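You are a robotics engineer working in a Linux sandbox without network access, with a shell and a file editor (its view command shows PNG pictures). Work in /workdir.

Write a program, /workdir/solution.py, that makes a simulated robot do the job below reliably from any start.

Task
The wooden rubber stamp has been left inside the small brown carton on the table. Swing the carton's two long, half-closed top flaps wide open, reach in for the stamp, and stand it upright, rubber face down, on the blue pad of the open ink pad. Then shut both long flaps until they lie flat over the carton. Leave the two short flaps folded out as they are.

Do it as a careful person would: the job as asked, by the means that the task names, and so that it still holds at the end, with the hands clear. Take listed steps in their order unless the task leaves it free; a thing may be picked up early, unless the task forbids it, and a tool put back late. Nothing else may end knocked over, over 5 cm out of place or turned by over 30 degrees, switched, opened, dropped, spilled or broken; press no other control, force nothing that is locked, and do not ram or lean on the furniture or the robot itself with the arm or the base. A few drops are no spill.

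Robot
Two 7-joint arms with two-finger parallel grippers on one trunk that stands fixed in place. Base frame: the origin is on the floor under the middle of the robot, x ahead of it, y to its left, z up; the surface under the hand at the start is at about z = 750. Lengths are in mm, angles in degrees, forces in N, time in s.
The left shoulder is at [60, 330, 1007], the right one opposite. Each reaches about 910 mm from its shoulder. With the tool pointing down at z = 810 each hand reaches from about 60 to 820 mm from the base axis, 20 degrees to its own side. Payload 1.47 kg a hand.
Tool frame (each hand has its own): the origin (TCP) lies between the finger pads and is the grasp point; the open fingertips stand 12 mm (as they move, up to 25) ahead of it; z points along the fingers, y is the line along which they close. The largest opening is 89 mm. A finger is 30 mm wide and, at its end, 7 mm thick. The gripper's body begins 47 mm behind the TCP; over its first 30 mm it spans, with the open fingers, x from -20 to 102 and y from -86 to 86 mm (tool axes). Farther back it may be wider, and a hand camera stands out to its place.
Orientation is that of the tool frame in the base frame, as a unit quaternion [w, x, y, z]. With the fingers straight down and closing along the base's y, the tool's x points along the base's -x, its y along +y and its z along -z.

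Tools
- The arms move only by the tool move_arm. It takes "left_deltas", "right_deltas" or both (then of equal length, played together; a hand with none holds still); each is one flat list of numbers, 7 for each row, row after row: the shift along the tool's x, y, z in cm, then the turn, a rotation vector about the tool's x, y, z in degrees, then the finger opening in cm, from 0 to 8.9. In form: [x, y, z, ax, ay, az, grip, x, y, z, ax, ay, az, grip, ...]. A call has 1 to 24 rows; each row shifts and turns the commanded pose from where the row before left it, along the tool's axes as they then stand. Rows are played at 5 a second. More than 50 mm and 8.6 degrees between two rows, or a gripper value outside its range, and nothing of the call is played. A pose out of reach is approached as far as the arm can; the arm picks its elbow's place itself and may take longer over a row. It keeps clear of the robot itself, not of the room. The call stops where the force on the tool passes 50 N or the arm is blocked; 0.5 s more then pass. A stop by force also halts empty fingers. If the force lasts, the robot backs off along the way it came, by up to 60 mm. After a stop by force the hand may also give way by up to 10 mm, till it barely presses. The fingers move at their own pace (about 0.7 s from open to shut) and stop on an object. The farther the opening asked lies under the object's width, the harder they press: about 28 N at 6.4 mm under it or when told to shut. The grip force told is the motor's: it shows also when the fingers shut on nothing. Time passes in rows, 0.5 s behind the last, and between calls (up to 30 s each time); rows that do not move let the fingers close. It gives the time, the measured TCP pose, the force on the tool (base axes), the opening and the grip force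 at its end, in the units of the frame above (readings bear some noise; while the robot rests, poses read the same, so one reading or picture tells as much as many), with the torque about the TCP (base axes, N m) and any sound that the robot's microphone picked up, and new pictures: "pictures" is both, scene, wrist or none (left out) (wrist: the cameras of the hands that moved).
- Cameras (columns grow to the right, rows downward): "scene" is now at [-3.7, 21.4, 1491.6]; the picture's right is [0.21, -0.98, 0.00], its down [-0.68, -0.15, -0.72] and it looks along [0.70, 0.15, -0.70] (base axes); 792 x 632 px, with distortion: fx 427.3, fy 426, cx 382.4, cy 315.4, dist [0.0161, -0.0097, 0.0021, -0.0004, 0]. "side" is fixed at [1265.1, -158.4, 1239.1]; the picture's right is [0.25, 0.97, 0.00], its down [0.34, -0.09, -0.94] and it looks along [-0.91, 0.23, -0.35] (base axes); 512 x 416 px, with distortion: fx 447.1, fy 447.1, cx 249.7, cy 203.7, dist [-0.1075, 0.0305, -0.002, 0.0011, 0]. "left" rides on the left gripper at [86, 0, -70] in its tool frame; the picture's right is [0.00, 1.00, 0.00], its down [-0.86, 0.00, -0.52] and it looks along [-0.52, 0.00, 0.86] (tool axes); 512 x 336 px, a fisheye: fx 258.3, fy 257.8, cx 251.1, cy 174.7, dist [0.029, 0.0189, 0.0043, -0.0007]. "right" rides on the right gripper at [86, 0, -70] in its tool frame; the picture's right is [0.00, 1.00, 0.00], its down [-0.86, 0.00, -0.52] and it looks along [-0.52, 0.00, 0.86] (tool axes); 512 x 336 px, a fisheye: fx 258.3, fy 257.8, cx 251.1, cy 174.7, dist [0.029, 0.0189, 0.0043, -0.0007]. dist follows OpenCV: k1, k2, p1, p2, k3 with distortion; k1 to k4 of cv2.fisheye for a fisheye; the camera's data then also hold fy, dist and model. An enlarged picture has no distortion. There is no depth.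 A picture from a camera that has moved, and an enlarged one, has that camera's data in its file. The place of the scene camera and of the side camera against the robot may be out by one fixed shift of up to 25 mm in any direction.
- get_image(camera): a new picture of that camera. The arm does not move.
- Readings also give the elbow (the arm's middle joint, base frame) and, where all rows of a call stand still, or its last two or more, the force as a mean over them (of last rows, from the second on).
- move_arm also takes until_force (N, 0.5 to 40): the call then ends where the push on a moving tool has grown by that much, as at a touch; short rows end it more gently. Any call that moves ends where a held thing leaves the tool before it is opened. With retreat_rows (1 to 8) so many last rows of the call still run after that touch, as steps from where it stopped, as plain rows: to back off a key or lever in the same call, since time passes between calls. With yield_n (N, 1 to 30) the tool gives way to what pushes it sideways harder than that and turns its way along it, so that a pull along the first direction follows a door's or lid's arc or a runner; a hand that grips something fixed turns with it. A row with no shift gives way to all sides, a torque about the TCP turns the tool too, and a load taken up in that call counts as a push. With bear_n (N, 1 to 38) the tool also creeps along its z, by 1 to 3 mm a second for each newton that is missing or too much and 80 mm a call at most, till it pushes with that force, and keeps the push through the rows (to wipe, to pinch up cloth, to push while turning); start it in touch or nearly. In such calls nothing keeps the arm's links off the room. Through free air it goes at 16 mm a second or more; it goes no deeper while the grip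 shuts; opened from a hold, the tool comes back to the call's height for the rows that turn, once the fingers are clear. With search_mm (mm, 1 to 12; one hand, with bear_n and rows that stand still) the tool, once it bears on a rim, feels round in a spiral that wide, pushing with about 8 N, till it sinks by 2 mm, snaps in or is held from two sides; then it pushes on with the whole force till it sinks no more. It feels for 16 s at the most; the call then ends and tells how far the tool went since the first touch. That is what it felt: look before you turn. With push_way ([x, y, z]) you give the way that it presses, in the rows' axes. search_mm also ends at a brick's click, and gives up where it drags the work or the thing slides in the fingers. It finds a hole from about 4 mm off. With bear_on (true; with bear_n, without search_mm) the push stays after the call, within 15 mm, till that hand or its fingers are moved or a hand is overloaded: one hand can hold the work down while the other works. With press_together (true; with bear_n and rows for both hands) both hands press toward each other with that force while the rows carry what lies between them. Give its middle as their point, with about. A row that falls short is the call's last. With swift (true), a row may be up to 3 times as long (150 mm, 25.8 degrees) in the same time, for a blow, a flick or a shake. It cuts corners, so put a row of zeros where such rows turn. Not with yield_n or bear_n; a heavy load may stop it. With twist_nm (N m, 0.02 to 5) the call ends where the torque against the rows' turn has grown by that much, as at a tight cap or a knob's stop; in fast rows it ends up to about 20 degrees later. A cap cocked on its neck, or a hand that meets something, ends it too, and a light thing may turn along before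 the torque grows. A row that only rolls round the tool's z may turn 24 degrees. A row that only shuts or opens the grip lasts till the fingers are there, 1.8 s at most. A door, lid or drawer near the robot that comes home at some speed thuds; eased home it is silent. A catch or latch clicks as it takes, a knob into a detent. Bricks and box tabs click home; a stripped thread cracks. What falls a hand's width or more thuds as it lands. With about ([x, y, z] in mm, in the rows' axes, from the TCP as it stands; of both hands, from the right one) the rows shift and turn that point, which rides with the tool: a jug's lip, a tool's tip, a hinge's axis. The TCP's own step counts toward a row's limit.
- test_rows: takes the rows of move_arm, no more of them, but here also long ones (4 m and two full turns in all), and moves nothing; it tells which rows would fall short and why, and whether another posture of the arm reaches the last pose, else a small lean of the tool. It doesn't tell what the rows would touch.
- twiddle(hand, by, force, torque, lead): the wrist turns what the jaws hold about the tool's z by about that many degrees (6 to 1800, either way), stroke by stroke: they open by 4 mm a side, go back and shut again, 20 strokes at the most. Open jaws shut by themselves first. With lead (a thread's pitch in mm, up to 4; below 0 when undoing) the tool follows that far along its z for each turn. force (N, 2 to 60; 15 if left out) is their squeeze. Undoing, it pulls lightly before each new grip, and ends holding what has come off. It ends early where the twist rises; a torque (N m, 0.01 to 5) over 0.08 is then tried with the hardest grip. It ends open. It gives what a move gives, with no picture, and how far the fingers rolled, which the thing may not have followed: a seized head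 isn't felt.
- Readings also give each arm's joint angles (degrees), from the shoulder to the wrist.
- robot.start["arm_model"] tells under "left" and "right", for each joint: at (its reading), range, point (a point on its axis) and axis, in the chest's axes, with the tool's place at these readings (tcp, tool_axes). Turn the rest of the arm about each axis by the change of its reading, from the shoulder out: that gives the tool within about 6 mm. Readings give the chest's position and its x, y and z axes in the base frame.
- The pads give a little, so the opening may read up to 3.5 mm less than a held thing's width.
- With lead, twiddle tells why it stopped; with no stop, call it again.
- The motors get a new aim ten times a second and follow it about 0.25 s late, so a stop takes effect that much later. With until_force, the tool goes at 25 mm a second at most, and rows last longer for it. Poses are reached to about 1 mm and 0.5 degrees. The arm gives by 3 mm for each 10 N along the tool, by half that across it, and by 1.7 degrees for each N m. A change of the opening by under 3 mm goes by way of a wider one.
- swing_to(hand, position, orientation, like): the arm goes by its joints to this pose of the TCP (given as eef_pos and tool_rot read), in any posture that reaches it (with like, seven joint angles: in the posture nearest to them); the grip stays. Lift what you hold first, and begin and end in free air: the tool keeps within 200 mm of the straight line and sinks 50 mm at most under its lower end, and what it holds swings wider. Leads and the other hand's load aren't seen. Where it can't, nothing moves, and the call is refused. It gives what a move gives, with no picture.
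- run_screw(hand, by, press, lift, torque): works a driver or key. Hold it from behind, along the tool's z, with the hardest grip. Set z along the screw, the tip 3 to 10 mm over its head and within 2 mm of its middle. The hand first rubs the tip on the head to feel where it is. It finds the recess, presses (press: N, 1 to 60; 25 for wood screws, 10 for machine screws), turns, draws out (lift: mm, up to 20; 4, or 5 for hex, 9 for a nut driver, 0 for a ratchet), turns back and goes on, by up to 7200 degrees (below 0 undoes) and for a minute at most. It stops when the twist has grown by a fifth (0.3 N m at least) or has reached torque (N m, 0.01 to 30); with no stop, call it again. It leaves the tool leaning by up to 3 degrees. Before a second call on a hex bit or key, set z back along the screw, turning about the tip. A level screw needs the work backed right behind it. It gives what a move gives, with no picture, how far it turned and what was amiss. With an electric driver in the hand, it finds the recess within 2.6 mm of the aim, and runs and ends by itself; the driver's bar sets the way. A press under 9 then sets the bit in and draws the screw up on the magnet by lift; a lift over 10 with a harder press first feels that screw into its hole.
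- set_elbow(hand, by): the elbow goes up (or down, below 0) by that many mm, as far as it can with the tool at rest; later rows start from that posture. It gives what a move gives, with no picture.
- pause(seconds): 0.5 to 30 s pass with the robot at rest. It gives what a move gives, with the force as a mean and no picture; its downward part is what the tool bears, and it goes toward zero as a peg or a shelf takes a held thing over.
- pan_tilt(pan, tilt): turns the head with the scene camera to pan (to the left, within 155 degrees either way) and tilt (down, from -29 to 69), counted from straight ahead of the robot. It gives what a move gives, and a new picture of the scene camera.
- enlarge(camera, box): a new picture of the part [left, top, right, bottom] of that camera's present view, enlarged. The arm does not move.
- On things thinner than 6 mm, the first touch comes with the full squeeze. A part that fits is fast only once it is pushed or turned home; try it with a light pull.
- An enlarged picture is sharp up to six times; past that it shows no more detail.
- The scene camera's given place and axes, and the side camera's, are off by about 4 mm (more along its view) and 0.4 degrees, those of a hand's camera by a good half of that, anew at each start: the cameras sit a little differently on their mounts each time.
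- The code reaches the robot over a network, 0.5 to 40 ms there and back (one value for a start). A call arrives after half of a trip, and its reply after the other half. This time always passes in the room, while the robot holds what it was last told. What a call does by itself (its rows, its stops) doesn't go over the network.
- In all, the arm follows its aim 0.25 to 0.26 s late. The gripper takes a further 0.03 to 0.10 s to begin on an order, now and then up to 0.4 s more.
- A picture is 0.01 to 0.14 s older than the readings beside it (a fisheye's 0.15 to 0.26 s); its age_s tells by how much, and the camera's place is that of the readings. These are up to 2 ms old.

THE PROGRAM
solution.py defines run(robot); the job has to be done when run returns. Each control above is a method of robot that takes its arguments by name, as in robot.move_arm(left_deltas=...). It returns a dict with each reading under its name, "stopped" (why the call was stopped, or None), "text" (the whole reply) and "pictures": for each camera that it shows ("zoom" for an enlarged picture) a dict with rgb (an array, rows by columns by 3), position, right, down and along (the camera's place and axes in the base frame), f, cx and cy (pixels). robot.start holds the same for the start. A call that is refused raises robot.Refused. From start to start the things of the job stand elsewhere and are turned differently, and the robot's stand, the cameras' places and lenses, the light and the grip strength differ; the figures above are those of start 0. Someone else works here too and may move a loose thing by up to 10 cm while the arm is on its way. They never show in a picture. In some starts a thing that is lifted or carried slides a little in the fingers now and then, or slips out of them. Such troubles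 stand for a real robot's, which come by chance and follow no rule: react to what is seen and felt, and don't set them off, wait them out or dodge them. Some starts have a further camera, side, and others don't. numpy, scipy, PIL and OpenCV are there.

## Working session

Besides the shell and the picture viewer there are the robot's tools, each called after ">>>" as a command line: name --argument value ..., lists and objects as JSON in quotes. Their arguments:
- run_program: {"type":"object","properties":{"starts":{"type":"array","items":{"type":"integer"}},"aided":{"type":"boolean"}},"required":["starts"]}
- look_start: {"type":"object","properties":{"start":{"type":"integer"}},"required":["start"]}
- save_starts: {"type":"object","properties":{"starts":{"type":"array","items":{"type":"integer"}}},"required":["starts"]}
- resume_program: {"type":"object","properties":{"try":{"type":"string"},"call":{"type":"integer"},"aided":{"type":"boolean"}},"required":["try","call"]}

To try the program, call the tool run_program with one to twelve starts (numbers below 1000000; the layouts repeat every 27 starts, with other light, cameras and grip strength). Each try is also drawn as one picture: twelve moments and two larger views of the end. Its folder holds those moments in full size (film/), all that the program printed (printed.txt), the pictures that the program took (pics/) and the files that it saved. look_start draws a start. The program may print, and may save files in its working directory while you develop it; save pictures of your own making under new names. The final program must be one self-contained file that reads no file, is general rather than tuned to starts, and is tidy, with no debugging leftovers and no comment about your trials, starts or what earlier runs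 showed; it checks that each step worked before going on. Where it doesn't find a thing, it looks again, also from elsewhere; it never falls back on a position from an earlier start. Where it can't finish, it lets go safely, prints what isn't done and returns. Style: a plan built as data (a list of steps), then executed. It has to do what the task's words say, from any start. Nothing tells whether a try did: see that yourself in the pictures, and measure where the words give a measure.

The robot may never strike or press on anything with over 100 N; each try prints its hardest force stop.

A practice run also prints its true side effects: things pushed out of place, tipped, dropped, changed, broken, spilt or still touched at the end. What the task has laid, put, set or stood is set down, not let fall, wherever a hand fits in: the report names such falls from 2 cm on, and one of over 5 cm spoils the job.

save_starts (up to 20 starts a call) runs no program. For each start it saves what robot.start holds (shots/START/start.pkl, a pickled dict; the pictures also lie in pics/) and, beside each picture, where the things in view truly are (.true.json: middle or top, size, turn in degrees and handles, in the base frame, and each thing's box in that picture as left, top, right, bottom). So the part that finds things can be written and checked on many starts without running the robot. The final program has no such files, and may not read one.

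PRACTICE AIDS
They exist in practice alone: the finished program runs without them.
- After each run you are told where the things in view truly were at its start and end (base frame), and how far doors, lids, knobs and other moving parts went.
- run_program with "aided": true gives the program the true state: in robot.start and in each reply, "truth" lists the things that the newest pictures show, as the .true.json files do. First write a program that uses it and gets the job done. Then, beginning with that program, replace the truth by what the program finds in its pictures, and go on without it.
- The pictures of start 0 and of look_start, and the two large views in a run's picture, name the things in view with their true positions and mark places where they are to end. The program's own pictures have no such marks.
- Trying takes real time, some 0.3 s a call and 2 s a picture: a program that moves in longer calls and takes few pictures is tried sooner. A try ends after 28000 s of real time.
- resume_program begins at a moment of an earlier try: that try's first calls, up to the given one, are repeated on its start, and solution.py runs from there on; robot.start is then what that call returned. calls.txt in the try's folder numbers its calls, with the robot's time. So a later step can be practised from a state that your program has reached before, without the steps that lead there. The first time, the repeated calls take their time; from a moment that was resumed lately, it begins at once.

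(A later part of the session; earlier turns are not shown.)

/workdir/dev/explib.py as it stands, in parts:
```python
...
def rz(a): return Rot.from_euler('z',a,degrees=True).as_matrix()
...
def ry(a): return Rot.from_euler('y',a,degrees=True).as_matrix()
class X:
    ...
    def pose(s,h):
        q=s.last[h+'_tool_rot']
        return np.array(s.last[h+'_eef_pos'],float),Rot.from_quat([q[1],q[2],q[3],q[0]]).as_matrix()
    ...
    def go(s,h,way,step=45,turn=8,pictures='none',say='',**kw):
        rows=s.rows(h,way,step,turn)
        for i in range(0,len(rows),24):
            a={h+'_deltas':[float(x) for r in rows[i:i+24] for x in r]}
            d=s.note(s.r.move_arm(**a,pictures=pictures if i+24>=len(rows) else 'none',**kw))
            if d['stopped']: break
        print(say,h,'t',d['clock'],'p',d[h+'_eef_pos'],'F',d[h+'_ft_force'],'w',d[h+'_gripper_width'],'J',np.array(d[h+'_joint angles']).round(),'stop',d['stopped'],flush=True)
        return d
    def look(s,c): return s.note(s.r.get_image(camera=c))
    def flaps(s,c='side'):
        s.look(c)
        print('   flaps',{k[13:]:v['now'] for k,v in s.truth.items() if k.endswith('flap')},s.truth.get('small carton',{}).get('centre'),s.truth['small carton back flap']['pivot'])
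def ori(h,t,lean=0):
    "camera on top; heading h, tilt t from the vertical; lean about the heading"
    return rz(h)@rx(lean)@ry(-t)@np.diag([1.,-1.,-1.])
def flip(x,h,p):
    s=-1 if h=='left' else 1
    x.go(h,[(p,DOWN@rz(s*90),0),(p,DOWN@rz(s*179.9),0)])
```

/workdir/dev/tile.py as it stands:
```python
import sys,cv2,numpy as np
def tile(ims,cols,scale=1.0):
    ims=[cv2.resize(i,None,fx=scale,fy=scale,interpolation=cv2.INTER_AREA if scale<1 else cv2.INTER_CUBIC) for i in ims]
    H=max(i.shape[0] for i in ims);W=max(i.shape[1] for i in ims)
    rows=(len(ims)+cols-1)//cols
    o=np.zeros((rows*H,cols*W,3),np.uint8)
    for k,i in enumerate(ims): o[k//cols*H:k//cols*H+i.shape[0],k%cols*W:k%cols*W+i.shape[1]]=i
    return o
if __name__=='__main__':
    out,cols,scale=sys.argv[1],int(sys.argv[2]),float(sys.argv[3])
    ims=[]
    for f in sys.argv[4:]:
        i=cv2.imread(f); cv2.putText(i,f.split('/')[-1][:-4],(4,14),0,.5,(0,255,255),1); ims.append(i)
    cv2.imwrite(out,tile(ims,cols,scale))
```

>>> run_program --starts '[1]' --aided true

```text
start 1: the program ran to its end; ended at 68 s after 62 calls; force stops 0; side effects: none; picture: runs/004_start1/film.png
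truly, at the start (base frame, mm): small carton front flap middle [600.0, -99.0, 911.0], turned to 42.0 degrees (shut 0.0, open 170.0); small carton back flap middle [600.0, 19.0, 911.0], turned to 42.0 degrees (shut 0.0, open 170.0); rubber stamp middle [600.0, -40.0, 790.0], turned -90.0 degrees; ink pad top [680.0, 250.0, 764.0], turned -118.0 degrees; small carton left flap middle [435.0, -40.0, 880.0], turned to 170.0 degrees (shut 0.0, open 170.0); wire nippers middle [370.0, 285.0, 754.0], turned -94.0 degrees; blue nipper grip middle [404.0, 280.0, 754.0], turned to 22.0 degrees (shut 22.0, open 0.0); small carton middle [600.0, -40.0, 815.0], turned 0.0 degrees; notebook middle [403.0, 507.0, 903.0], turned -87.0 degrees; notebook middle [406.0, 511.0, 909.0], turned -86.0 degrees; top blue notebook cover middle [406.0, 513.0, 912.0], turned to -0.0 degrees (shut 0.0, open 178.0); notebook middle [401.0, 500.0, 890.0], turned -86.0 degrees; notebook middle [398.0, 505.0, 896.0], turned -86.0 degrees; notebook middle [401.0, 498.0, 883.0], turned -85.0 degrees; notebook middle [402.0, 495.0, 877.0], turned -85.0 degrees; notebook middle [403.0, 494.0, 870.0], turned -86.0 degrees
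truly, at the end (base frame, mm): small carton front flap middle [597.0, -88.0, 882.0], turned to -0.0 degrees (shut 0.0, open 170.0); small carton back flap middle [598.0, 4.0, 882.0], turned to -0.0 degrees (shut 0.0, open 170.0); rubber stamp middle [597.0, -42.0, 790.0], turned -90.0 degrees; ink pad top [680.0, 250.0, 764.0], turned -118.0 degrees; small carton left flap middle [433.0, -41.0, 880.0], turned to 170.0 degrees (shut 0.0, open 170.0); small carton middle [597.0, -42.0, 815.0], turned 0.0 degrees; small carton right flap middle [762.0, -42.0, 880.0], turned to 170.0 degrees (shut 0.0, open 170.0); ink pad middle [712.0, 233.0, 758.0], turned -118.0 degrees; wire nippers middle [657.0, -305.0, 754.0], turned 180.0 degrees; blue nipper grip middle [404.0, 280.0, 754.0], turned to 22.0 degrees (shut 22.0, open 0.0); wire nippers middle [370.0, 285.0, 754.0], turned -94.0 degrees; red nipper grip middle [654.0, -339.0, 754.0], turned to 22.0 degrees (shut 22.0, open 0.0); top pink notebook cover middle [675.0, -439.0, 783.0], turned to -0.0 degrees (shut 0.0, open 178.0); notebook middle [665.0, -441.0, 780.0], turned -90.0 degrees; notebook middle [666.0, -443.0, 773.0], turned -89.0 degrees; notebook middle [666.0, -442.0, 766.0], turned -90.0 degrees
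truly, parts that move: small carton front flap turns from 0 (shut) to 170 (open) degrees: 42 at the start, -0 to 42 on the way, -0 at the end; small carton back flap turns from 0 (shut) to 170 (open) degrees: 42 at the start, -0 to 170 on the way, -0 at the end; small carton left flap turns from 0 (shut) to 170 (open) degrees: 170 at the start, 170 to 170 on the way, 170 at the end; blue nipper grip turns from 22 (shut) to 0 (open) degrees: 22 at the start, 22 to 22 on the way, 22 at the end; top blue notebook cover turns from 0 (shut) to 178 (open) degrees: -0 at the start, -0 to -0 on the way, -0 at the end; top pink notebook cover turns from 0 (shut) to 178 (open) degrees: -0 at the start, -0 to -0 on the way, -0 at the end; small carton right flap turns from 0 (shut) to 170 (open) degrees: 170 at the start, 170 to 170 on the way, 170 at the end; red nipper grip turns from 22 (shut) to 0 (open) degrees: 22 at the start, 22 to 22 on the way, 22 at the end
ront flap': -0.0, 'back flap': 93.6, 'left flap': 170.0, 'right flap': 170.0} [597.0, -41.0, 815.0] [597.0, 49.0, 880.0]
70 left t 47.9 p [561.8, 62.7, 963.6] F [0.1, 0.8, 0.8] w 0.0 J [121. -28. -91. 131.  59.   6. -98.] stop None
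   flaps {'front flap': -0.0, 'back flap': 76.7, 'left flap': 170.0, 'right flap': 170.0} [597.0, -41.0, 815.0] [597.0, 49.0, 880.0]
50 left t 49.1 p [558.8, 37.0, 957.2] F [0.1, -0.1, 0.2] w 0.0 J [129. -31. -93. 130.  60.  -0. -99.] stop None
   flaps {'front flap': -0.0, 'back flap': 59.9, 'left flap': 170.0, 'right flap': 170.0} [597.0, -41.0, 815.0] [597.0, 49.0, 880.0]
30 left t 50.3 p [560.0, 18.0, 944.0] F [0.2, -0.4, -0.2] w 0.0 J [ 136.  -36.  -96.  129.   59.   -5. -100.] stop None
   flaps {'front flap': -0.0, 'back flap': 36.9, 'left flap': 170.0, 'right flap': 170.0} [597.0, -41.0, 815.0] [597.0, 49.0, 880.0]
15 left t 51.3 p [559.5, 6.2, 929.7] F [0.4, 0.3, 0.7] w 0.0 J [ 139.  -42.  -97.  128.   58.  -10. -102.] stop None
   flaps {'front flap': -0.0, 'back flap': 19.3, 'left flap': 170.0, 'right flap': 170.0} [597.0, -41.0, 815.0] [597.0, 49.0, 880.0]
5 left t 52.3 p [560.1, 1.7, 917.7] F [-0.1, -0.7, 0.3] w 0.0 J [ 141.  -44.  -99.  128.   57.  -13. -102.] stop None
   flaps {'front flap': -0.0, 'back flap': 7.2, 'left flap': 170.0, 'right flap': 170.0} [597.0, -41.0, 815.0] [597.0, 49.0, 880.0]
0 left t 53.1 p [560.0, -0.4, 913.8] F [-0.6, 0.2, -0.2] w 0.0 J [ 142.  -45.  -99.  128.   56.  -14. -102.] stop None
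   flaps {'front flap': -0.0, 'back flap': 3.0, 'left flap': 170.0, 'right flap': 170.0} [597.0, -41.0, 815.0] [597.0, 49.0, 880.0]
-5 left t 53.9 p [559.8, -1.9, 909.8] F [-1.0, 2.7, 6.5] w 0.0 J [ 142.  -47.  -99.  128.   55.  -15. -103.] stop None
   flaps {'front flap': -0.0, 'back flap': -0.0, 'left flap': 170.0, 'right flap': 170.0} [597.0, -41.0, 815.0] [597.0, 49.0, 880.0]
-10 left t 54.7 p [560.4, -2.7, 909.4] F [-6.3, 5.9, 21.1] w 0.0 J [ 142.  -49.  -98.  128.   54.  -16. -103.] stop None
   flaps {'front flap': -0.0, 'back flap': -0.0, 'left flap': 170.0, 'right flap': 170.0} [597.0, -42.0, 815.0] [598.0, 48.0, 880.0]
-10 left t 57.2 p [561.6, -1.0, 988.1] F [-0.7, 0.0, -1.2] w 0.0 J [138. -21. -99. 125.  62.   5. -92.] stop None
   flaps {'front flap': -0.0, 'back flap': -0.0, 'left flap': 170.0, 'right flap': 170.0} [597.0, -42.0, 815.0] [598.0, 48.0, 880.0]
   flaps {'front flap': -0.0, 'back flap': -0.0, 'left flap': 170.0, 'right flap': 170.0} [597.0, -42.0, 815.0] [598.0, 48.0, 880.0]
```

```bash
cd /workdir; sed "s/'left flap': 170.0, 'right flap': 170.0//" runs/004_start1/printed.txt | head -42; ls runs/004_start1/pics | grep -v -e json -e side | tr '\n' ' '
```

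```text
 right t 1.8 p [399.7, -401.0, 1100.0] F [0.2, -0.8, 0.4] w 88.8 J [  47.  -37.  -41.  118.  -23.   92. -168.] stop None
 left t 7.2 p [400.2, 150.6, 1099.4] F [0.3, -0.4, 0.8] w 0.0 J [ 38. -18.  -8. 113.  -2.  85.  30.] stop None
 left t 8.9 p [540.7, -42.7, 1050.8] F [-0.1, 0.4, 0.3] w 0.0 J [ 41.   7.   4. 105. -34.  47.  64.] stop None
 left t 10.7 p [566.8, -38.8, 946.5] F [-0.7, 0.4, -0.4] w 0.0 J [ 43.  16.  -3. 110. -41.  33.  72.] stop None
   flaps {'front flap': 42.0, 'back flap': 42.0, } [600.0, -40.0, 815.0] [600.0, 50.0, 880.0]
50 left t 12.3 p [567.3, -0.7, 961.6] F [1.4, 0.2, 0.2] w 0.0 J [ 41.  11.  -4. 115. -40.  31.  68.] stop None
   flaps {'front flap': 42.0, 'back flap': 62.7, } [599.0, -37.0, 815.0] [600.0, 53.0, 880.0]
70 left t 13.5 p [568.8, 19.9, 972.3] F [0.1, -0.7, 0.1] w 0.0 J [ 39.   8.  -4. 117. -39.  31.  65.] stop None
   flaps {'front flap': 42.0, 'back flap': 76.8, } [599.0, -37.0, 815.0] [600.0, 53.0, 880.0]
90 left t 14.7 p [567.2, 43.4, 977.0] F [-1.2, -0.5, -0.6] w 0.0 J [ 38.   5.  -5. 120. -38.  30.  63.] stop None
   flaps {'front flap': 42.0, 'back flap': 92.5, } [599.0, -37.0, 815.0] [600.0, 53.0, 880.0]
110 left t 15.9 p [568.3, 66.2, 972.5] F [0.1, 0.7, 0.6] w 0.0 J [ 36.   3.  -6. 124. -39.  27.  61.] stop None
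   flaps {'front flap': 42.0, 'back flap': 108.9, } [599.0, -37.0, 815.0] [600.0, 53.0, 880.0]
130 left t 17.1 p [567.6, 86.0, 961.2] F [0.1, 0.6, 0.1] w 0.0 J [ 35.   2.  -7. 127. -40.  24.  60.] stop None
   flaps {'front flap': 42.0, 'back flap': 125.9, } [599.0, -37.0, 815.0] [600.0, 53.0, 880.0]
150 left t 18.2 p [568.1, 102.3, 943.6] F [-0.1, -0.5, -0.3] w 0.0 J [ 33.   3.  -8. 129. -41.  20.  60.] stop None
   flaps {'front flap': 42.0, 'back flap': 146.7, } [599.0, -37.0, 815.0] [600.0, 53.0, 880.0]
165 left t 19.2 p [568.6, 107.7, 926.1] F [-0.8, -0.6, 0.2] w 0.0 J [ 33.   5.  -9. 130. -46.  18.  66.] stop None
   flaps {'front flap': 41.9, 'back flap': 163.5, } [599.0, -37.0, 815.0] [600.0, 53.0, 880.0]
172 left t 20.0 p [567.7, 110.6, 919.0] F [-0.4, -0.9, 1.3] w 0.0 J [ 33.   5. -10. 131. -48.  17.  66.] stop None
   flaps {'front flap': 41.9, 'back flap': 170.0, } [599.0, -37.0, 815.0] [600.0, 53.0, 880.0]
 left t 21.6 p [569.2, 110.3, 1018.9] F [-0.4, 0.3, 0.5] w 0.0 J [ 34.  -4.  -7. 125. -31.  31.  49.] stop None
   flaps {'front flap': 41.9, 'back flap': 170.0, } [599.0, -37.0, 815.0] [600.0, 53.0, 880.0]
   flaps {'front flap': 41.9, 'back flap': 170.0, } [599.0, -37.0, 815.0] [600.0, 53.0, 880.0]
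 left t 33.6 p [560.7, -40.9, 1019.4] F [0.3, -0.1, 0.5] w 60.3 J [ 41.  11.   2. 105. -36.  43.  65.] stop None
 left t 34.8 p [511.6, -41.8, 908.1] F [4.4, -1.0, 10.6] w 61.2 J [ 45.  13.  -1. 120. -53.  30.  87.] stop None
 left t 36.1 p [559.1, -40.4, 1012.4] F [0.3, -1.0, -0.2] w 0.0 J [ 40.  12.   2. 105. -35.  43.  64.] stop None
 left t 40.0 p [559.5, 201.1, 891.8] F [0.2, -0.1, 0.5] w 0.0 J [ 104.  -38.  -95.  138.   52.   11. -112.] stop None
   flaps {'front flap': -0.0, 'back flap': 170.0, } [597.0, -38.0, 815.0] [599.0, 52.0, 880.0]
170 left t 42.0 p [560.6, 137.5, 888.1] F [-1.2, -0.2, 0.9] w 0.0 J [ 116.  -44.  -96.  137.   54.   -0. -112.] stop None
   flaps {'front flap': -0.0, 'back flap': 160.0, } [597.0, -40.0, 815.0] [598.0, 50.0, 880.0]
150 left t 43.2 p [558.9, 135.9, 913.3] F [-0.2, 0.6, 0.8] w 0.0 J [ 112.  -37.  -92.  137.   58.    6. -111.] stop None
   flaps {'front flap': -0.0, 'back flap': 146.4, } [597.0, -41.0, 815.0] [597.0, 49.0, 880.0]
130 left t 44.4 p [558.9, 125.2, 934.8] F [0.0, 0.6, -0.2] w 0.0 J [ 111.  -32.  -89.  136.   58.    8. -106.] stop None
   flaps {'front flap': -0.0, 'back flap': 128.9, } [597.0, -41.0, 815.0] [597.0, 49.0, 880.0]
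110 left t 45.5 p [559.8, 107.4, 951.6] F [0.5, 0.1, 0.4] w 0.0 J [ 112.  -29.  -88.  135.   59.    9. -102.] stop None
   flaps {'front flap': -0.0, 'back flap': 110.5, } [597.0, -41.0, 815.0] [597.0, 49.0, 880.0]
90 left t 46.7 p [559.5, 85.6, 962.7] F [-0.3, -0.6, 0.0] w 0.0 J [ 115.  -30.  -87.  134.   60.    6. -102.] stop None
   flaps {'front flap': -0.0, 'back flap': 93.6, } [597.0, -41.0, 815.0] [597.0, 49.0, 880.0]
70 left t 47.9 p [561.8, 62.7, 963.6] F [0.1, 0.8, 0.8] w 0.0 J [121. -28. -91. 131.  59.   6. -98.] stop None
   flaps {'front flap': -0.0, 'back flap': 76.7, } [597.0, -41.0, 815.0] [597.0, 49.0, 880.0]
50 left t 49.1 p [558.8, 37.0, 957.2] F [0.1, -0.1, 0.2] w 0.0 J [129. -31. -93. 130.  60.  -0. -99.] stop None
000_left.png 000_right.png 000_scene.png 004_left.png 004_scene.png 030_left.png 030_scene.png 031_zoom.png 032_left.png 032_scene.png 033_zoom.png 035_left.png 035_scene.png 
```

```bash
cd /workdir; P=runs/004_start1/pics; python3 dev/tile.py dev/t.png 3 1.2 $P/004_left.png $P/030_left.png $P/031_zoom.png $P/032_left.png $P/033_zoom.png $P/035_left.png
```

```text
(no output)
```

View /workdir/dev/t.png

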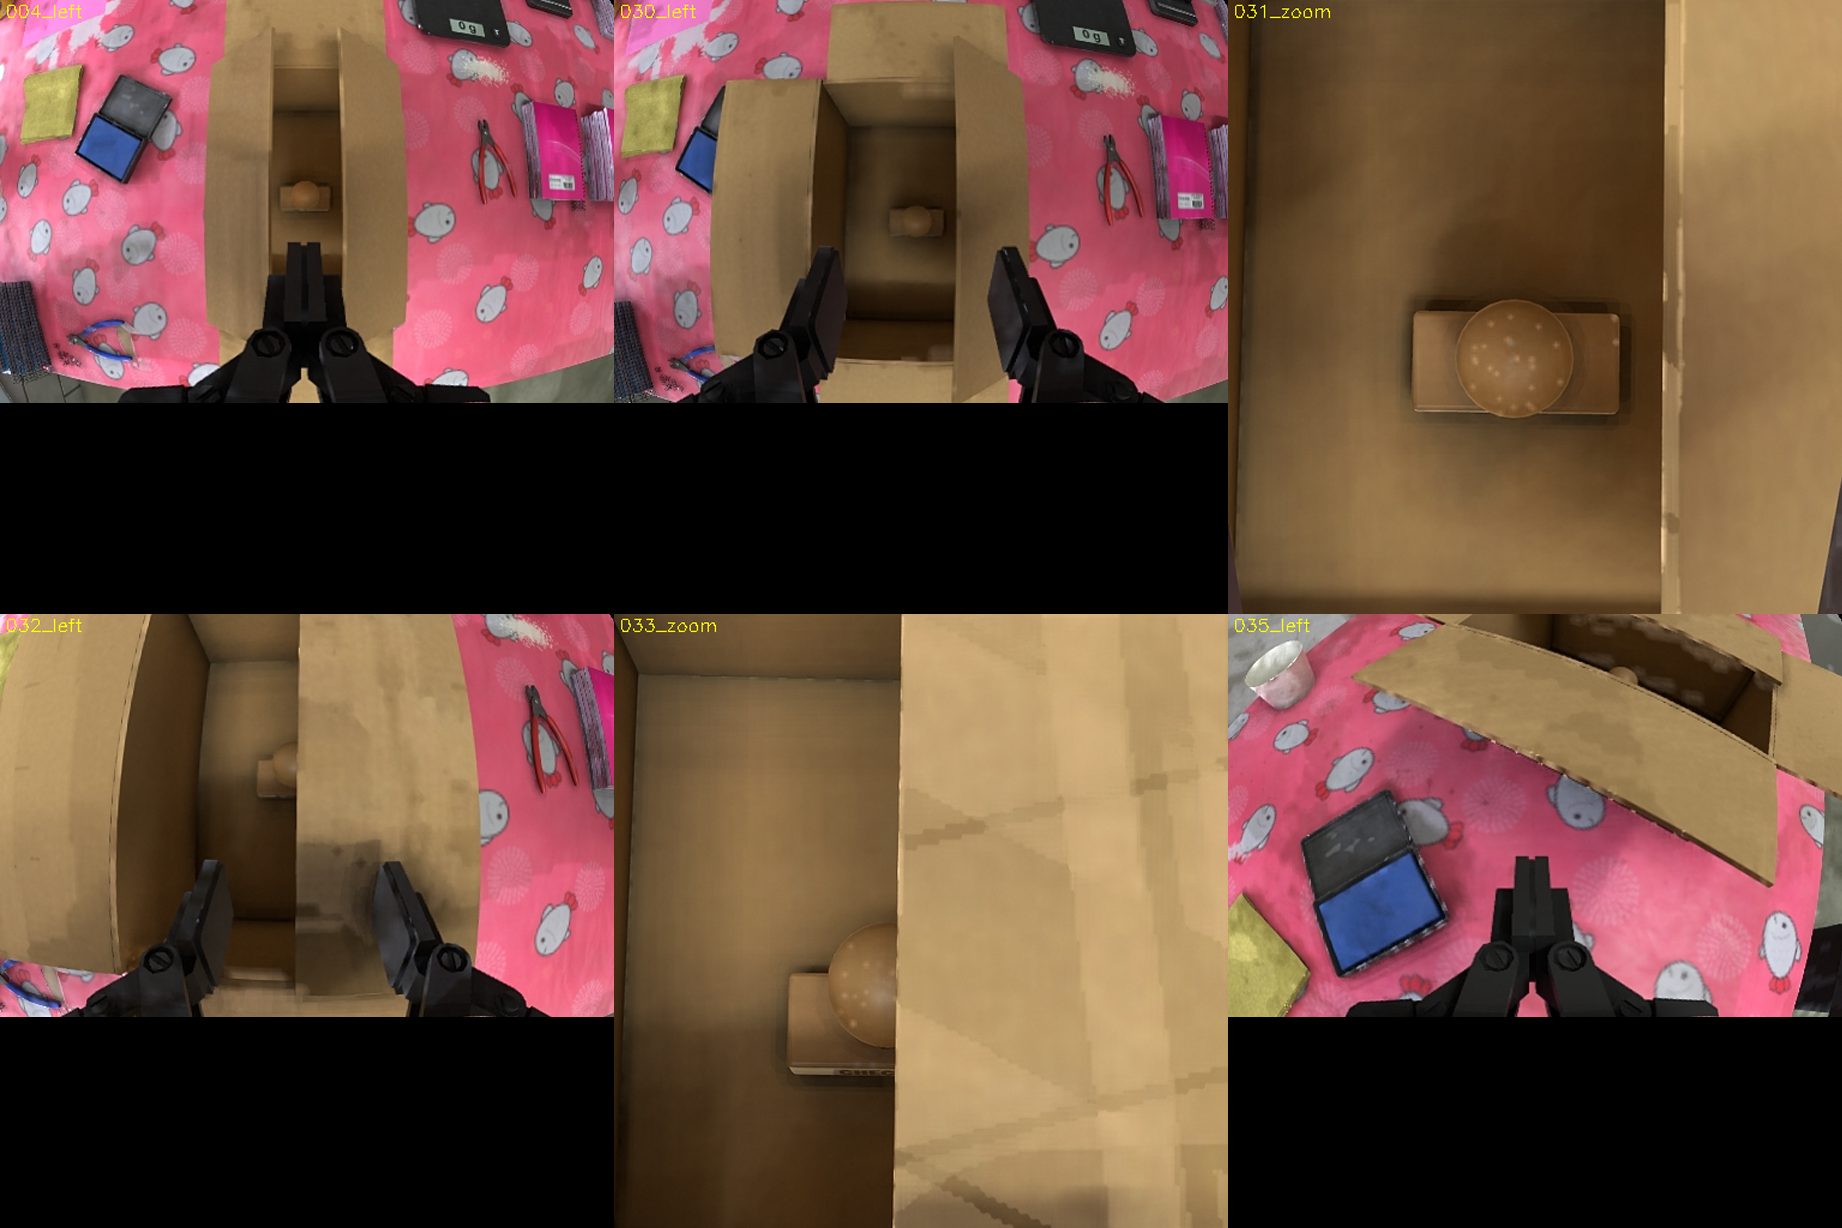

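```bash
cd /workdir; cat >> dev/explib.py <<'E'
def proj(c,P):
    P=np.atleast_2d(P)-c['position']; x=P@c['right'];y=P@c['down'];z=P@c['along']
    m=c.get('model'); fy=c.get('fy',c['f'])
    if m=='fisheye':
        r=np.hypot(x,y)+1e-9; t=np.arctan2(r,z); k=c['dist']; td=t*(1+k[0]*t**2+k[1]*t**4+k[2]*t**6+k[3]*t**8)
        a,b=x/r*td,y/r*td
    else:
        a,b=x/z,y/z
        if m:
            k1,k2,p1,p2,k3=c['dist']; r2=a*a+b*b; g=1+k1*r2+k2*r2**2+k3*r2**3
            a,b=a*g+2*p1*a*b+p2*(r2+2*a*a),b*g+p1*(r2+2*b*b)+2*p2*a*b
    return np.stack([c['f']*a+c['cx'],fy*b+c['cy']],1)
def zoom(x,name,P,half):
    c=x.look(name)['pictures'][name]
    u=proj(c,np.array(P,float))[0]; r=half*c['f']/np.linalg.norm(np.array(P)-c['position'])
    H,W=c['rgb'].shape[:2]
    return x.r.enlarge(camera=name,box=[int(max(0,u[0]-r)),int(max(0,u[1]-r)),int(min(W,u[0]+r)),int(min(H,u[1]+r))])['pictures']['zoom']
def openflap(x,h,c):
    s=1 if h=='left' else -1
    R=ori(0,35); low=R@np.array([-15,0,25.])
    x.go(h,[((c[0]-60,c[1],1050),R,0),(np.array((c[0]-10,c[1],918))-low,R,0)],step=30)
    way=[]
    for a in (38,50,70,90,110,130,150,165,171):
        r=68; t=np.radians(a)
        tip=np.array([c[0]-10,c[1]+s*(90-r*np.cos(t)-7),880+r*np.sin(t)])
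        way.append((tip-low,R,0))
    x.go(h,way,step=12)
    x.go(h,[(tip-low+[0,0,100],R,0),((420,s*300,1100),R,0)])
E
cat > dev/e3.py <<'E'
def run(robot):
    x=X(robot); out={}
    c=np.array(x.truth['rubber stamp']['centre'])
    flip(x,'right',(400,-400,1100))
    flip(x,'left',(400,200,1100))
    side=robot.start['pictures']['side']
    p=np.array((520,150,1090.))
    d=side['position']-p-[0,0,80]; hd=np.degrees(np.arctan2(d[1],d[0])); el=np.degrees(np.arctan2(d[2],np.hypot(d[0],d[1])))
    B=rz(hd)@ry(-el)
    for name,roll,g in(('x0',0,0),('x35',0,35),('x55',0,55),('x89',0,89),('y0',90,0),('y55',90,55)):
        x.go('left',[(p,B@ori(roll,0),g),(None,None,g),(None,None,g),(None,None,g)])
        P,R=x.pose('left')
        out[name]=(zoom(x,'side',P-R[:,2]*(110 if name in('x0','y0') else 40),170 if name in('x0','y0') else 110),P,R,x.last['left_gripper_width'])
    x.go('left',[((400,200,1100),ori(0,20),0)])
    openflap(x,'right',c)
    openflap(x,'left',c)
    x.flaps()
    c=np.array(x.truth['rubber stamp']['centre'])
    R=ori(0,30)
    k=np.array([c[0],c[1],811])
    x.go('left',[(k+[-30,0,200],R,50)],pictures='wrist')
    x.go('left',[(k-R[:,2]*110,R,50)],pictures='wrist')
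    x.go('left',[(k-R[:,2]*8,R,50)],step=20,pictures='both')
    d=x.go('left',[(None,None,0)],pictures='wrist'); print(d['text'])
    x.go('left',[(k+[0,0,200],R,0)],step=25,pictures='both')
    P,R=x.pose('left')
    out['held']=(zoom(x,'side',P-[0,0,20],70),P,R,x.last['left_gripper_width'])
    print(x.truth['rubber stamp'])
    x.go('left',[((560,100,1000),ori(-80,30),0)],step=25,pictures='both')
    P,R=x.pose('left')
    out['held2']=(zoom(x,'side',P-[0,0,20],70),P,R,x.last['left_gripper_width'])
    print(x.truth['rubber stamp'])
    pickle.dump(out,open('geo.pkl','wb'))
E
cat dev/explib.py dev/e3.py > solution.py
```

```text
(no output)
```

>>> run_program --starts '[1]' --aided true

```text
start 1: the program ran to its end; ended at 59 s after 38 calls; force stops 0; side effects: stamp is still touched; picture: runs/005_start1/film.png
truly, at the start (base frame, mm): small carton front flap middle [600.0, -99.0, 911.0], turned to 42.0 degrees (shut 0.0, open 170.0); small carton back flap middle [600.0, 19.0, 911.0], turned to 42.0 degrees (shut 0.0, open 170.0); rubber stamp middle [600.0, -40.0, 790.0], turned -90.0 degrees; ink pad top [680.0, 250.0, 764.0], turned -118.0 degrees; small carton left flap middle [435.0, -40.0, 880.0], turned to 170.0 degrees (shut 0.0, open 170.0); wire nippers middle [370.0, 285.0, 754.0], turned -94.0 degrees; blue nipper grip middle [404.0, 280.0, 754.0], turned to 22.0 degrees (shut 22.0, open 0.0); small carton middle [600.0, -40.0, 815.0], turned 0.0 degrees; notebook middle [403.0, 507.0, 903.0], turned -87.0 degrees; notebook middle [406.0, 511.0, 909.0], turned -86.0 degrees; top blue notebook cover middle [406.0, 513.0, 912.0], turned to -0.0 degrees (shut 0.0, open 178.0); notebook middle [401.0, 500.0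, 890.0], turned -86.0 degrees; notebook middle [398.0, 505.0, 896.0], turned -86.0 degrees; notebook middle [401.0, 498.0, 883.0], turned -85.0 degrees; notebook middle [402.0, 495.0, 877.0], turned -85.0 degrees; notebook middle [403.0, 494.0, 870.0], turned -86.0 degrees
truly, at the end (base frame, mm): small carton front flap middle [599.0, -174.0, 885.0], turned to 170.0 degrees (shut 0.0, open 170.0); small carton back flap middle [599.0, 93.0, 885.0], turned to 170.0 degrees (shut 0.0, open 170.0); rubber stamp middle [561.0, 97.0, 974.0], turned -170.0 degrees; ink pad top [680.0, 250.0, 764.0], turned -118.0 degrees; small carton left flap middle [435.0, -41.0, 880.0], turned to 170.0 degrees (shut 0.0, open 170.0); small carton middle [599.0, -40.0, 815.0], turned 0.0 degrees; small carton right flap middle [764.0, -40.0, 880.0], turned to 170.0 degrees (shut 0.0, open 170.0); ink pad middle [712.0, 233.0, 758.0], turned -118.0 degrees; blue nipper grip middle [404.0, 280.0, 754.0], turned to 22.0 degrees (shut 22.0, open 0.0); wire nippers middle [370.0, 285.0, 754.0], turned -94.0 degrees; wire offcut middle [338.0, 345.0, 754.0], turned -80.0 degrees; wire nippers middle [657.0, -305.0, 754.0], turned 180.0 degrees; red nipper grip middle [654.0, -339.0, 754.0], turned to 22.0 degrees (shut 22.0, open 0.0); top pink notebook cover middle [675.0, -439.0, 783.0], turned to -0.0 degrees (shut 0.0, open 178.0); notebook middle [665.0, -441.0, 780.0], turned -90.0 degrees; notebook middle [666.0, -443.0, 773.0], turned -89.0 degrees
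truly, parts that move: small carton front flap turns from 0 (shut) to 170 (open) degrees: 42 at the start, 42 to 170 on the way, 170 at the end; small carton back flap turns from 0 (shut) to 170 (open) degrees: 42 at the start, 42 to 170 on the way, 170 at the end; small carton left flap turns from 0 (shut) to 170 (open) degrees: 170 at the start, 170 to 170 on the way, 170 at the end; blue nipper grip turns from 22 (shut) to 0 (open) degrees: 22 at the start, 22 to 22 on the way, 22 at the end; top blue notebook cover turns from 0 (shut) to 178 (open) degrees: -0 at the start, -0 to -0 on the way, -0 at the end; top pink notebook cover turns from 0 (shut) to 178 (open) degrees: -0 at the start, -0 to -0 on the way, -0 at the end; red nipper grip turns from 22 (shut) to 0 (open) degrees: 22 at the start, 22 to 22 on the way, 22 at the end; small carton right flap turns from 0 (shut) to 170 (open) degrees: 170 at the start, 170 to 170 on the way, 170 at the end
  54.] stop None
 right t 35.2 p [418.0, -300.4, 1101.0] F [0.8, 0.1, -0.7] w 0.0 J [  8. -51.  -1. 149.  -6.  47.  10.] stop None
 left t 38.7 p [588.3, -38.9, 948.6] F [0.3, -0.2, 0.2] w 0.1 J [ 43.  19.  -4. 106. -39.  33.  68.] stop None
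 left t 42.9 p [587.3, 108.8, 919.4] F [-0.6, 0.3, 1.6] w 0.1 J [ 33.   8. -10. 127. -44.  17.  63.] stop None
 left t 45.4 p [418.9, 299.3, 1097.4] F [-0.1, 0.6, 0.1] w 0.1 J [ 28. -53. -16. 149. -27.  51.  27.] stop None
   flaps {'front flap': 170.0, 'back flap': 170.0, 'left flap': 170.0, 'right flap': 170.0} [599.0, -41.0, 815.0] [599.0, 49.0, 880.0]
 left t 48.5 p [569.4, -40.5, 1013.7] F [-0.2, 0.9, 0.0] w 50.2 J [ 37.  14.   5. 100. -29.  47.  58.] stop None
 left t 50.4 p [543.7, -42.7, 904.5] F [0.4, 0.4, -0.2] w 50.2 J [ 39.  18.   2. 112. -40.  33.  72.] stop None
 left t 52.3 p [596.2, -39.3, 817.1] F [-0.2, 0.4, 0.1] w 50.2 J [ 38.  34.  -2. 104. -44.  24.  75.] stop None
 left t 54.0 p [596.1, -39.4, 817.5] F [-0.1, -0.1, -0.2] w 30.8 J [ 38.  34.  -2. 104. -44.  24.  75.] stop None
clock: 54.0
left_eef_pos: [596.1, -39.4, 817.5]
left_tool_rot: [-0.001, 0.966, 0.0, 0.259]
left_ft_force: [-0.1, -0.1, -0.2]
left_mean force: [0.04, -0.04, 0.12]
left_torque: [0.01, -0.02, -0.04]
left_gripper_width: 30.8
left_grip_force: 27.4
left_joint angles: [38.3, 33.6, -1.8, 103.9, -44.3, 24.1, 74.9]
left_elbow: [222.2, 201.6, 1221.5]
right_eef_pos: [418.4, -300.5, 1101.1]
right_tool_rot: [0.0, 0.954, 0.0, 0.301]
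right_ft_force: [-0.8, -0.2, 0.6]
right_mean force: [-0.01, 0.1, 0.05]
right_torque: [0.0, -0.02, 0.0]
right_gripper_width: 0.0
right_grip_force: 22.7
right_joint angles: [7.9, -50.8, -1.0, 149.0, -6.6, 47.1, 10.0]
right_elbow: [-130.8, -360.0, 1232.5]
left joints allow a turn about the tool's z of: [260.0, -170.0]
chest position: [-0.0, 0.1, 1007.1]
chest axes: [[1.0, 0.0, 0.0], [0.0, 1.0, 0.0], [0.0, 0.0, 1.0]]
head pan, tilt: [-1.1, 47.9]
 left t 56.1 p [597.0, -39.9, 1009.7] F [0.5, -0.5, 1.0] w 30.8 J [ 34.  18.   6.  96. -29.  46.  56.] stop None
{'name': 'rubber stamp', 'centre': [600.0, -40.0, 983.0], 'size': [62.0, 32.0, 72.0], 'yaw': -90.0, 'tilt': 0, 'foot_top_z': [947.0, 1019.0], 'handles': [[600.0, -40.0, 1003.0]]}
 left t 59.0 p [561.1, 99.8, 1000.6] F [-0.6, 0.2, 0.0] w 30.8 J [  2.   5.  14. 112.  32.  54. -82.] stop None
{'name': 'rubber stamp', 'centre': [561.0, 97.0, 973.0], 'size': [62.0, 32.0, 72.0], 'yaw': -170.0, 'tilt': 1, 'foot_top_z': [937.0, 1010.0], 'handles': [[562.0, 97.0, 993.0]]}
```

```bash
cd /workdir; ls runs/005_start1; cat > dev/geo.py <<'E'
import pickle,sys,cv2,numpy as np
sys.path.insert(0,'dev')
from explib import *; from tile import tile
o=pickle.load(open('runs/005_start1/geo.pkl','rb'))
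ims=[]
for k,(c,P,R,w) in o.items():
    # rectify onto the tool plane that faces the camera
    ax=1 if k[0]=='x' else 0
    if k.startswith('held'):
        im=cv2.resize(c['rgb'][:,:,::-1],(600,600)); ims.append(im); continue
    S=2 if k in('x0','y0') else 3
    z0=-260 if S==2 else -150
    u,v=np.meshgrid((np.arange(600)-300)/S,np.arange(600)/S+z0)
    sg=np.sign(R[:,ax]@c['right'])
    W=P+sg*u[...,None]*R[:,ax]+v[...,None]*R[:,2]
    m=proj(c,W.reshape(-1,3)).reshape(600,600,2).astype(np.float32)
    im=cv2.remap(c['rgb'][:,:,::-1],m,None,cv2.INTER_LINEAR)
    im=(255*(im/255.)**.6).astype(np.uint8)
    for a in range(-140,141,20):
        cv2.line(im,(300+a*S,0),(300+a*S,600),(0,255,255) if a==0 else (0,140,0),1); cv2.putText(im,str(int(a*sg)),(300+a*S,595),0,.35,(0,255,255),1)
    for a in range(-260,60,20):
        cv2.line(im,(0,(a-z0)*S),(600,(a-z0)*S),(0,255,255) if a==0 else (0,140,0),1); cv2.putText(im,str(a),(0,(a-z0)*S),0,.35,(0,255,255),1)
    cv2.putText(im,f'{k} {w} d={np.linalg.norm(P-c["position"]):.0f}',(60,20),0,.6,(0,0,255),2)
    ims.append(im)
cv2.imwrite('dev/t.png',tile(ims[:6],3)); cv2.imwrite('dev/t2.png',tile(ims[6:],2))
E
python3 dev/geo.py
```

```text
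calls.txt
film
film.png
geo.pkl
pics
printed.txt
solution.py
```

View /workdir/dev/t.png

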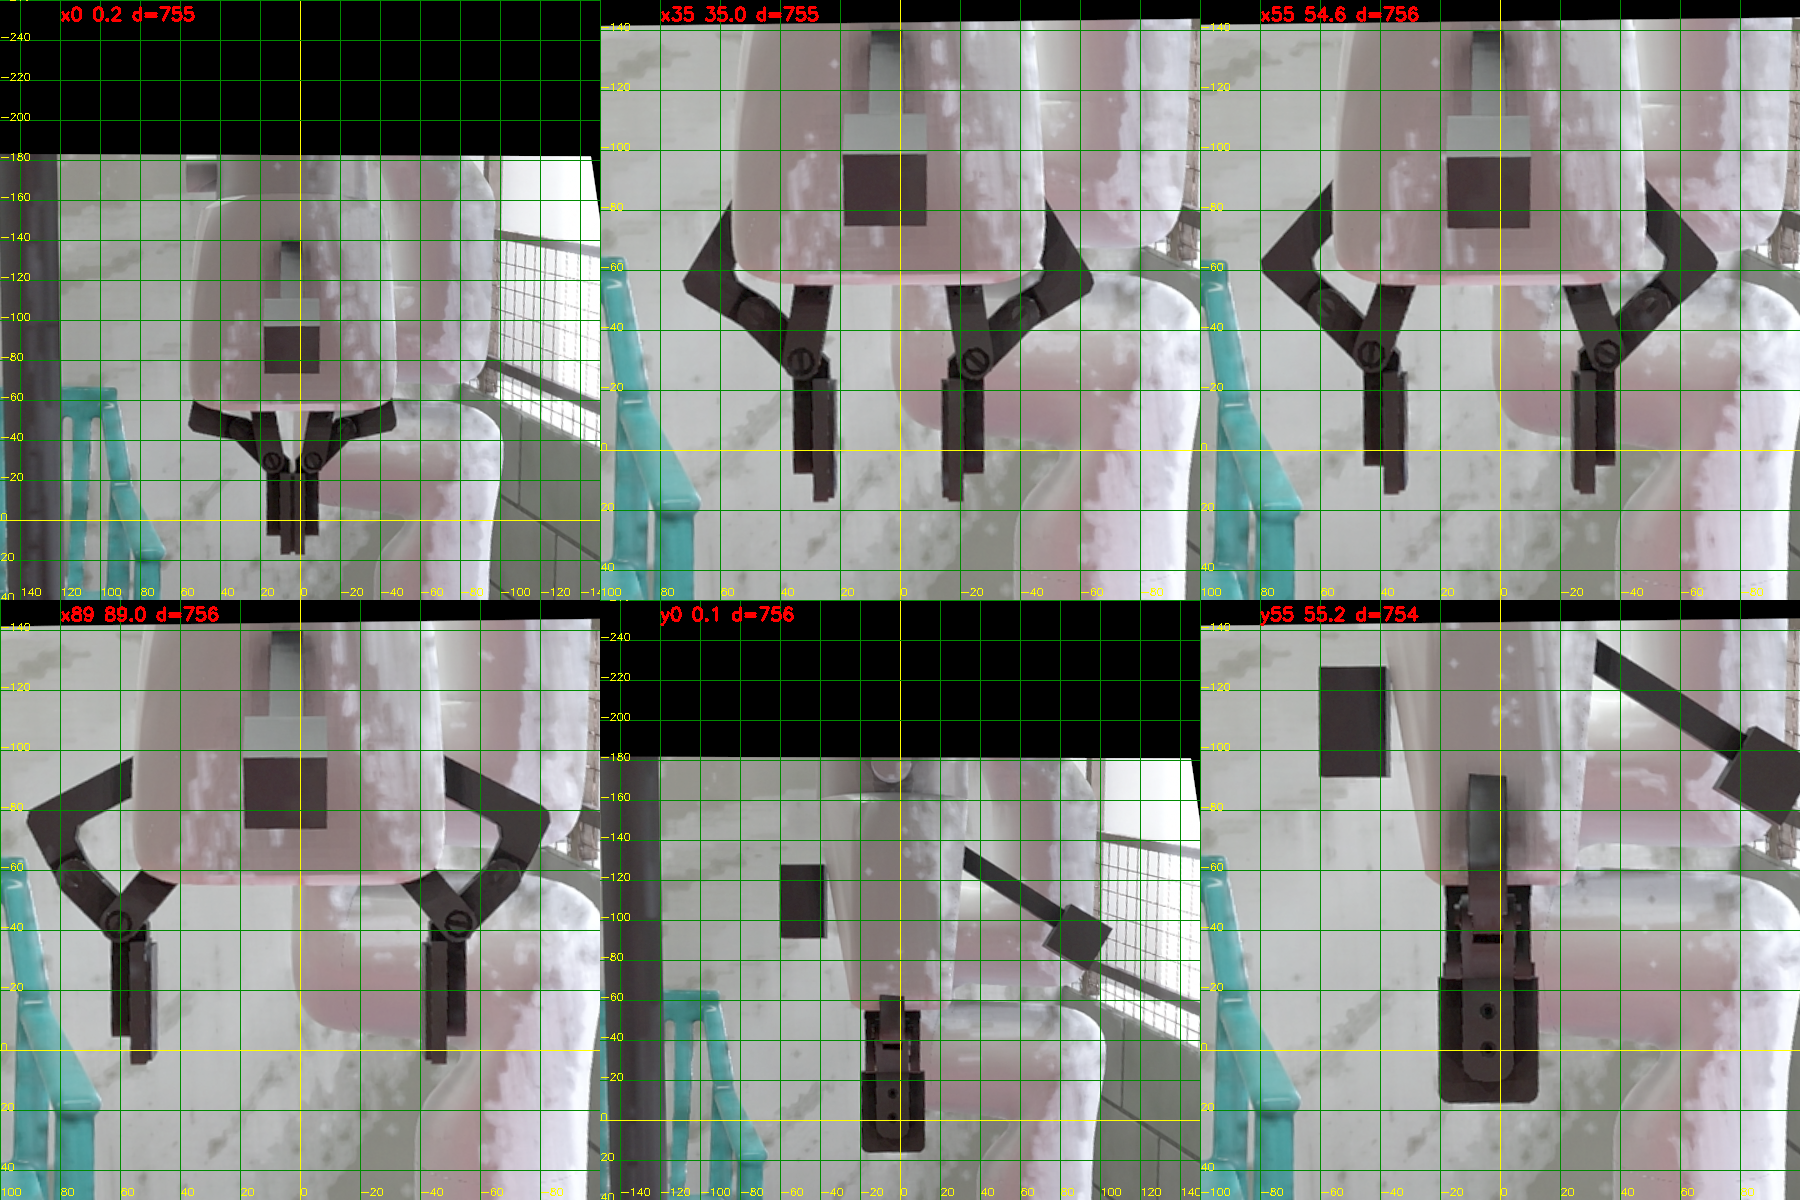

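View /workdir/dev/t2.png

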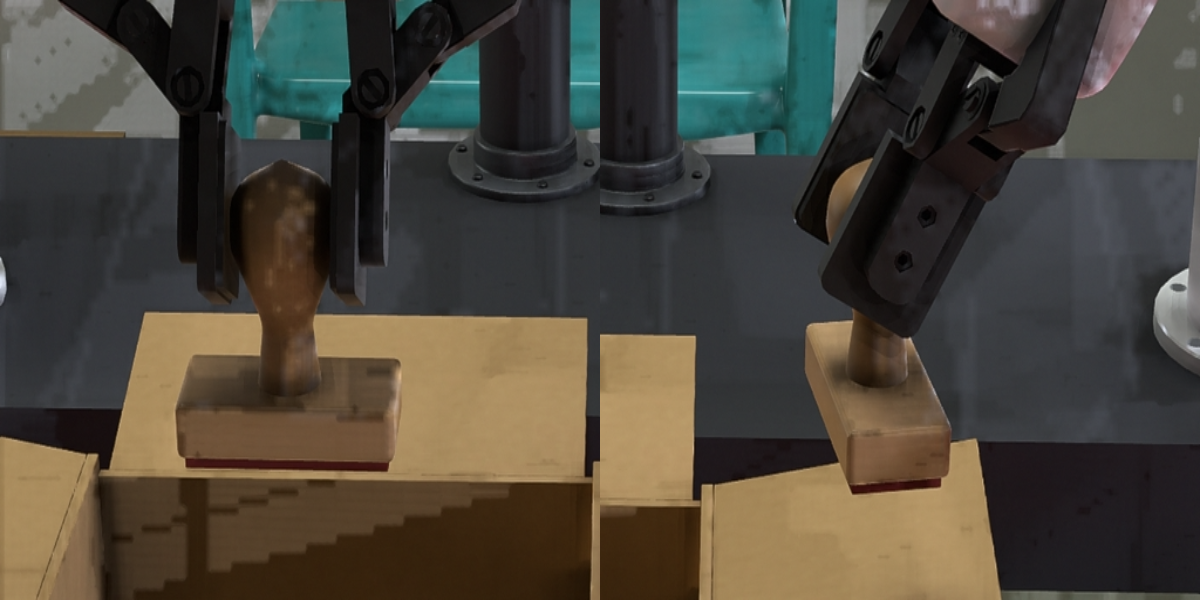

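```bash
cd /workdir; cat > dev/e4.py <<'E'
def st(x,tag,cam='left'):
    x.truth.pop('rubber stamp',None)
    d=x.look(cam); s=x.truth.get('rubber stamp'); P,R=x.pose('left')
    pad=[t for t in d['truth'] if t['name']=='ink pad' and 'top' in t]
    if pad: x.pad=pad[0]
    print('##',tag,x.last['clock'],'w',x.last['left_gripper_width'],s and (s['centre'],s['yaw'],s['tilt'],'in tool',R.T@(np.array(s['handles'][0])-P)),'pad',x.pad['top'],x.pad['yaw'],x.truth['small carton back flap']['pivot'],flush=True)
def run(robot):
    x=X(robot)
    x.pad=[t for t in robot.start['truth'] if t['name']=='ink pad' and 'top' in t][0]
    c=np.array(x.truth['small carton back flap']['pivot'])-[0,90,0]
    flip(x,'right',(400,-300,1100))
    flip(x,'left',(400,200,1100))
    openflap(x,'right',c)
    openflap(x,'left',c)
    R=ori(-10,32)
    x.go('left',[((c[0]-50,c[1],1010),R,50)]); st(x,'above')
    k=np.array(x.truth['rubber stamp']['handles'][0])
    x.go('left',[(k-R[:,2]*110,R,50)]); st(x,'near')
    k=np.array(x.truth['rubber stamp']['handles'][0])
    x.go('left',[(k-R[:,2]*110,R,50),(k-R[:,2]*6,R,50)],step=20); st(x,'at')
    yaw=x.truth['rubber stamp']['yaw']
    d=x.go('left',[(None,None,0)]); st(x,'grip')
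    d=x.go('left',[(k+[-30,0,190],R,0)],step=25); st(x,'lift')
    if d['stopped']: print(d['text'])
    turn=(x.pad['yaw']-yaw+100)%180-100
    R2=rz(turn)@R
    k=np.array(x.pad['top'])+[0,0,56]
    d=x.go('left',[(k+[0,0,180],R2,0)],step=30); st(x,'carry')
    if d['stopped']: print(d['text'])
    k=np.array(x.pad['top'])+[0,0,56]
    if k[1]-c[1]<260: 
        robot.pause(seconds=5); st(x,'wait'); return
    d=x.go('left',[(k-R2[:,2]*6+[0,0,20],R2,0)],step=30); st(x,'low')
    if d['stopped']: print(d['text'])
    d=x.go('left',[(k-R2[:,2]*6+[0,0,-8],R2,0)],step=3,until_force=3); st(x,'down')
    print(d['text'][-400:])
    x.go('left',[(None,None,55),(k-R2[:,2]*120,R2,55)]); st(x,'end')
E
cat dev/explib.py dev/e4.py > solution.py
```

```text
(no output)
```

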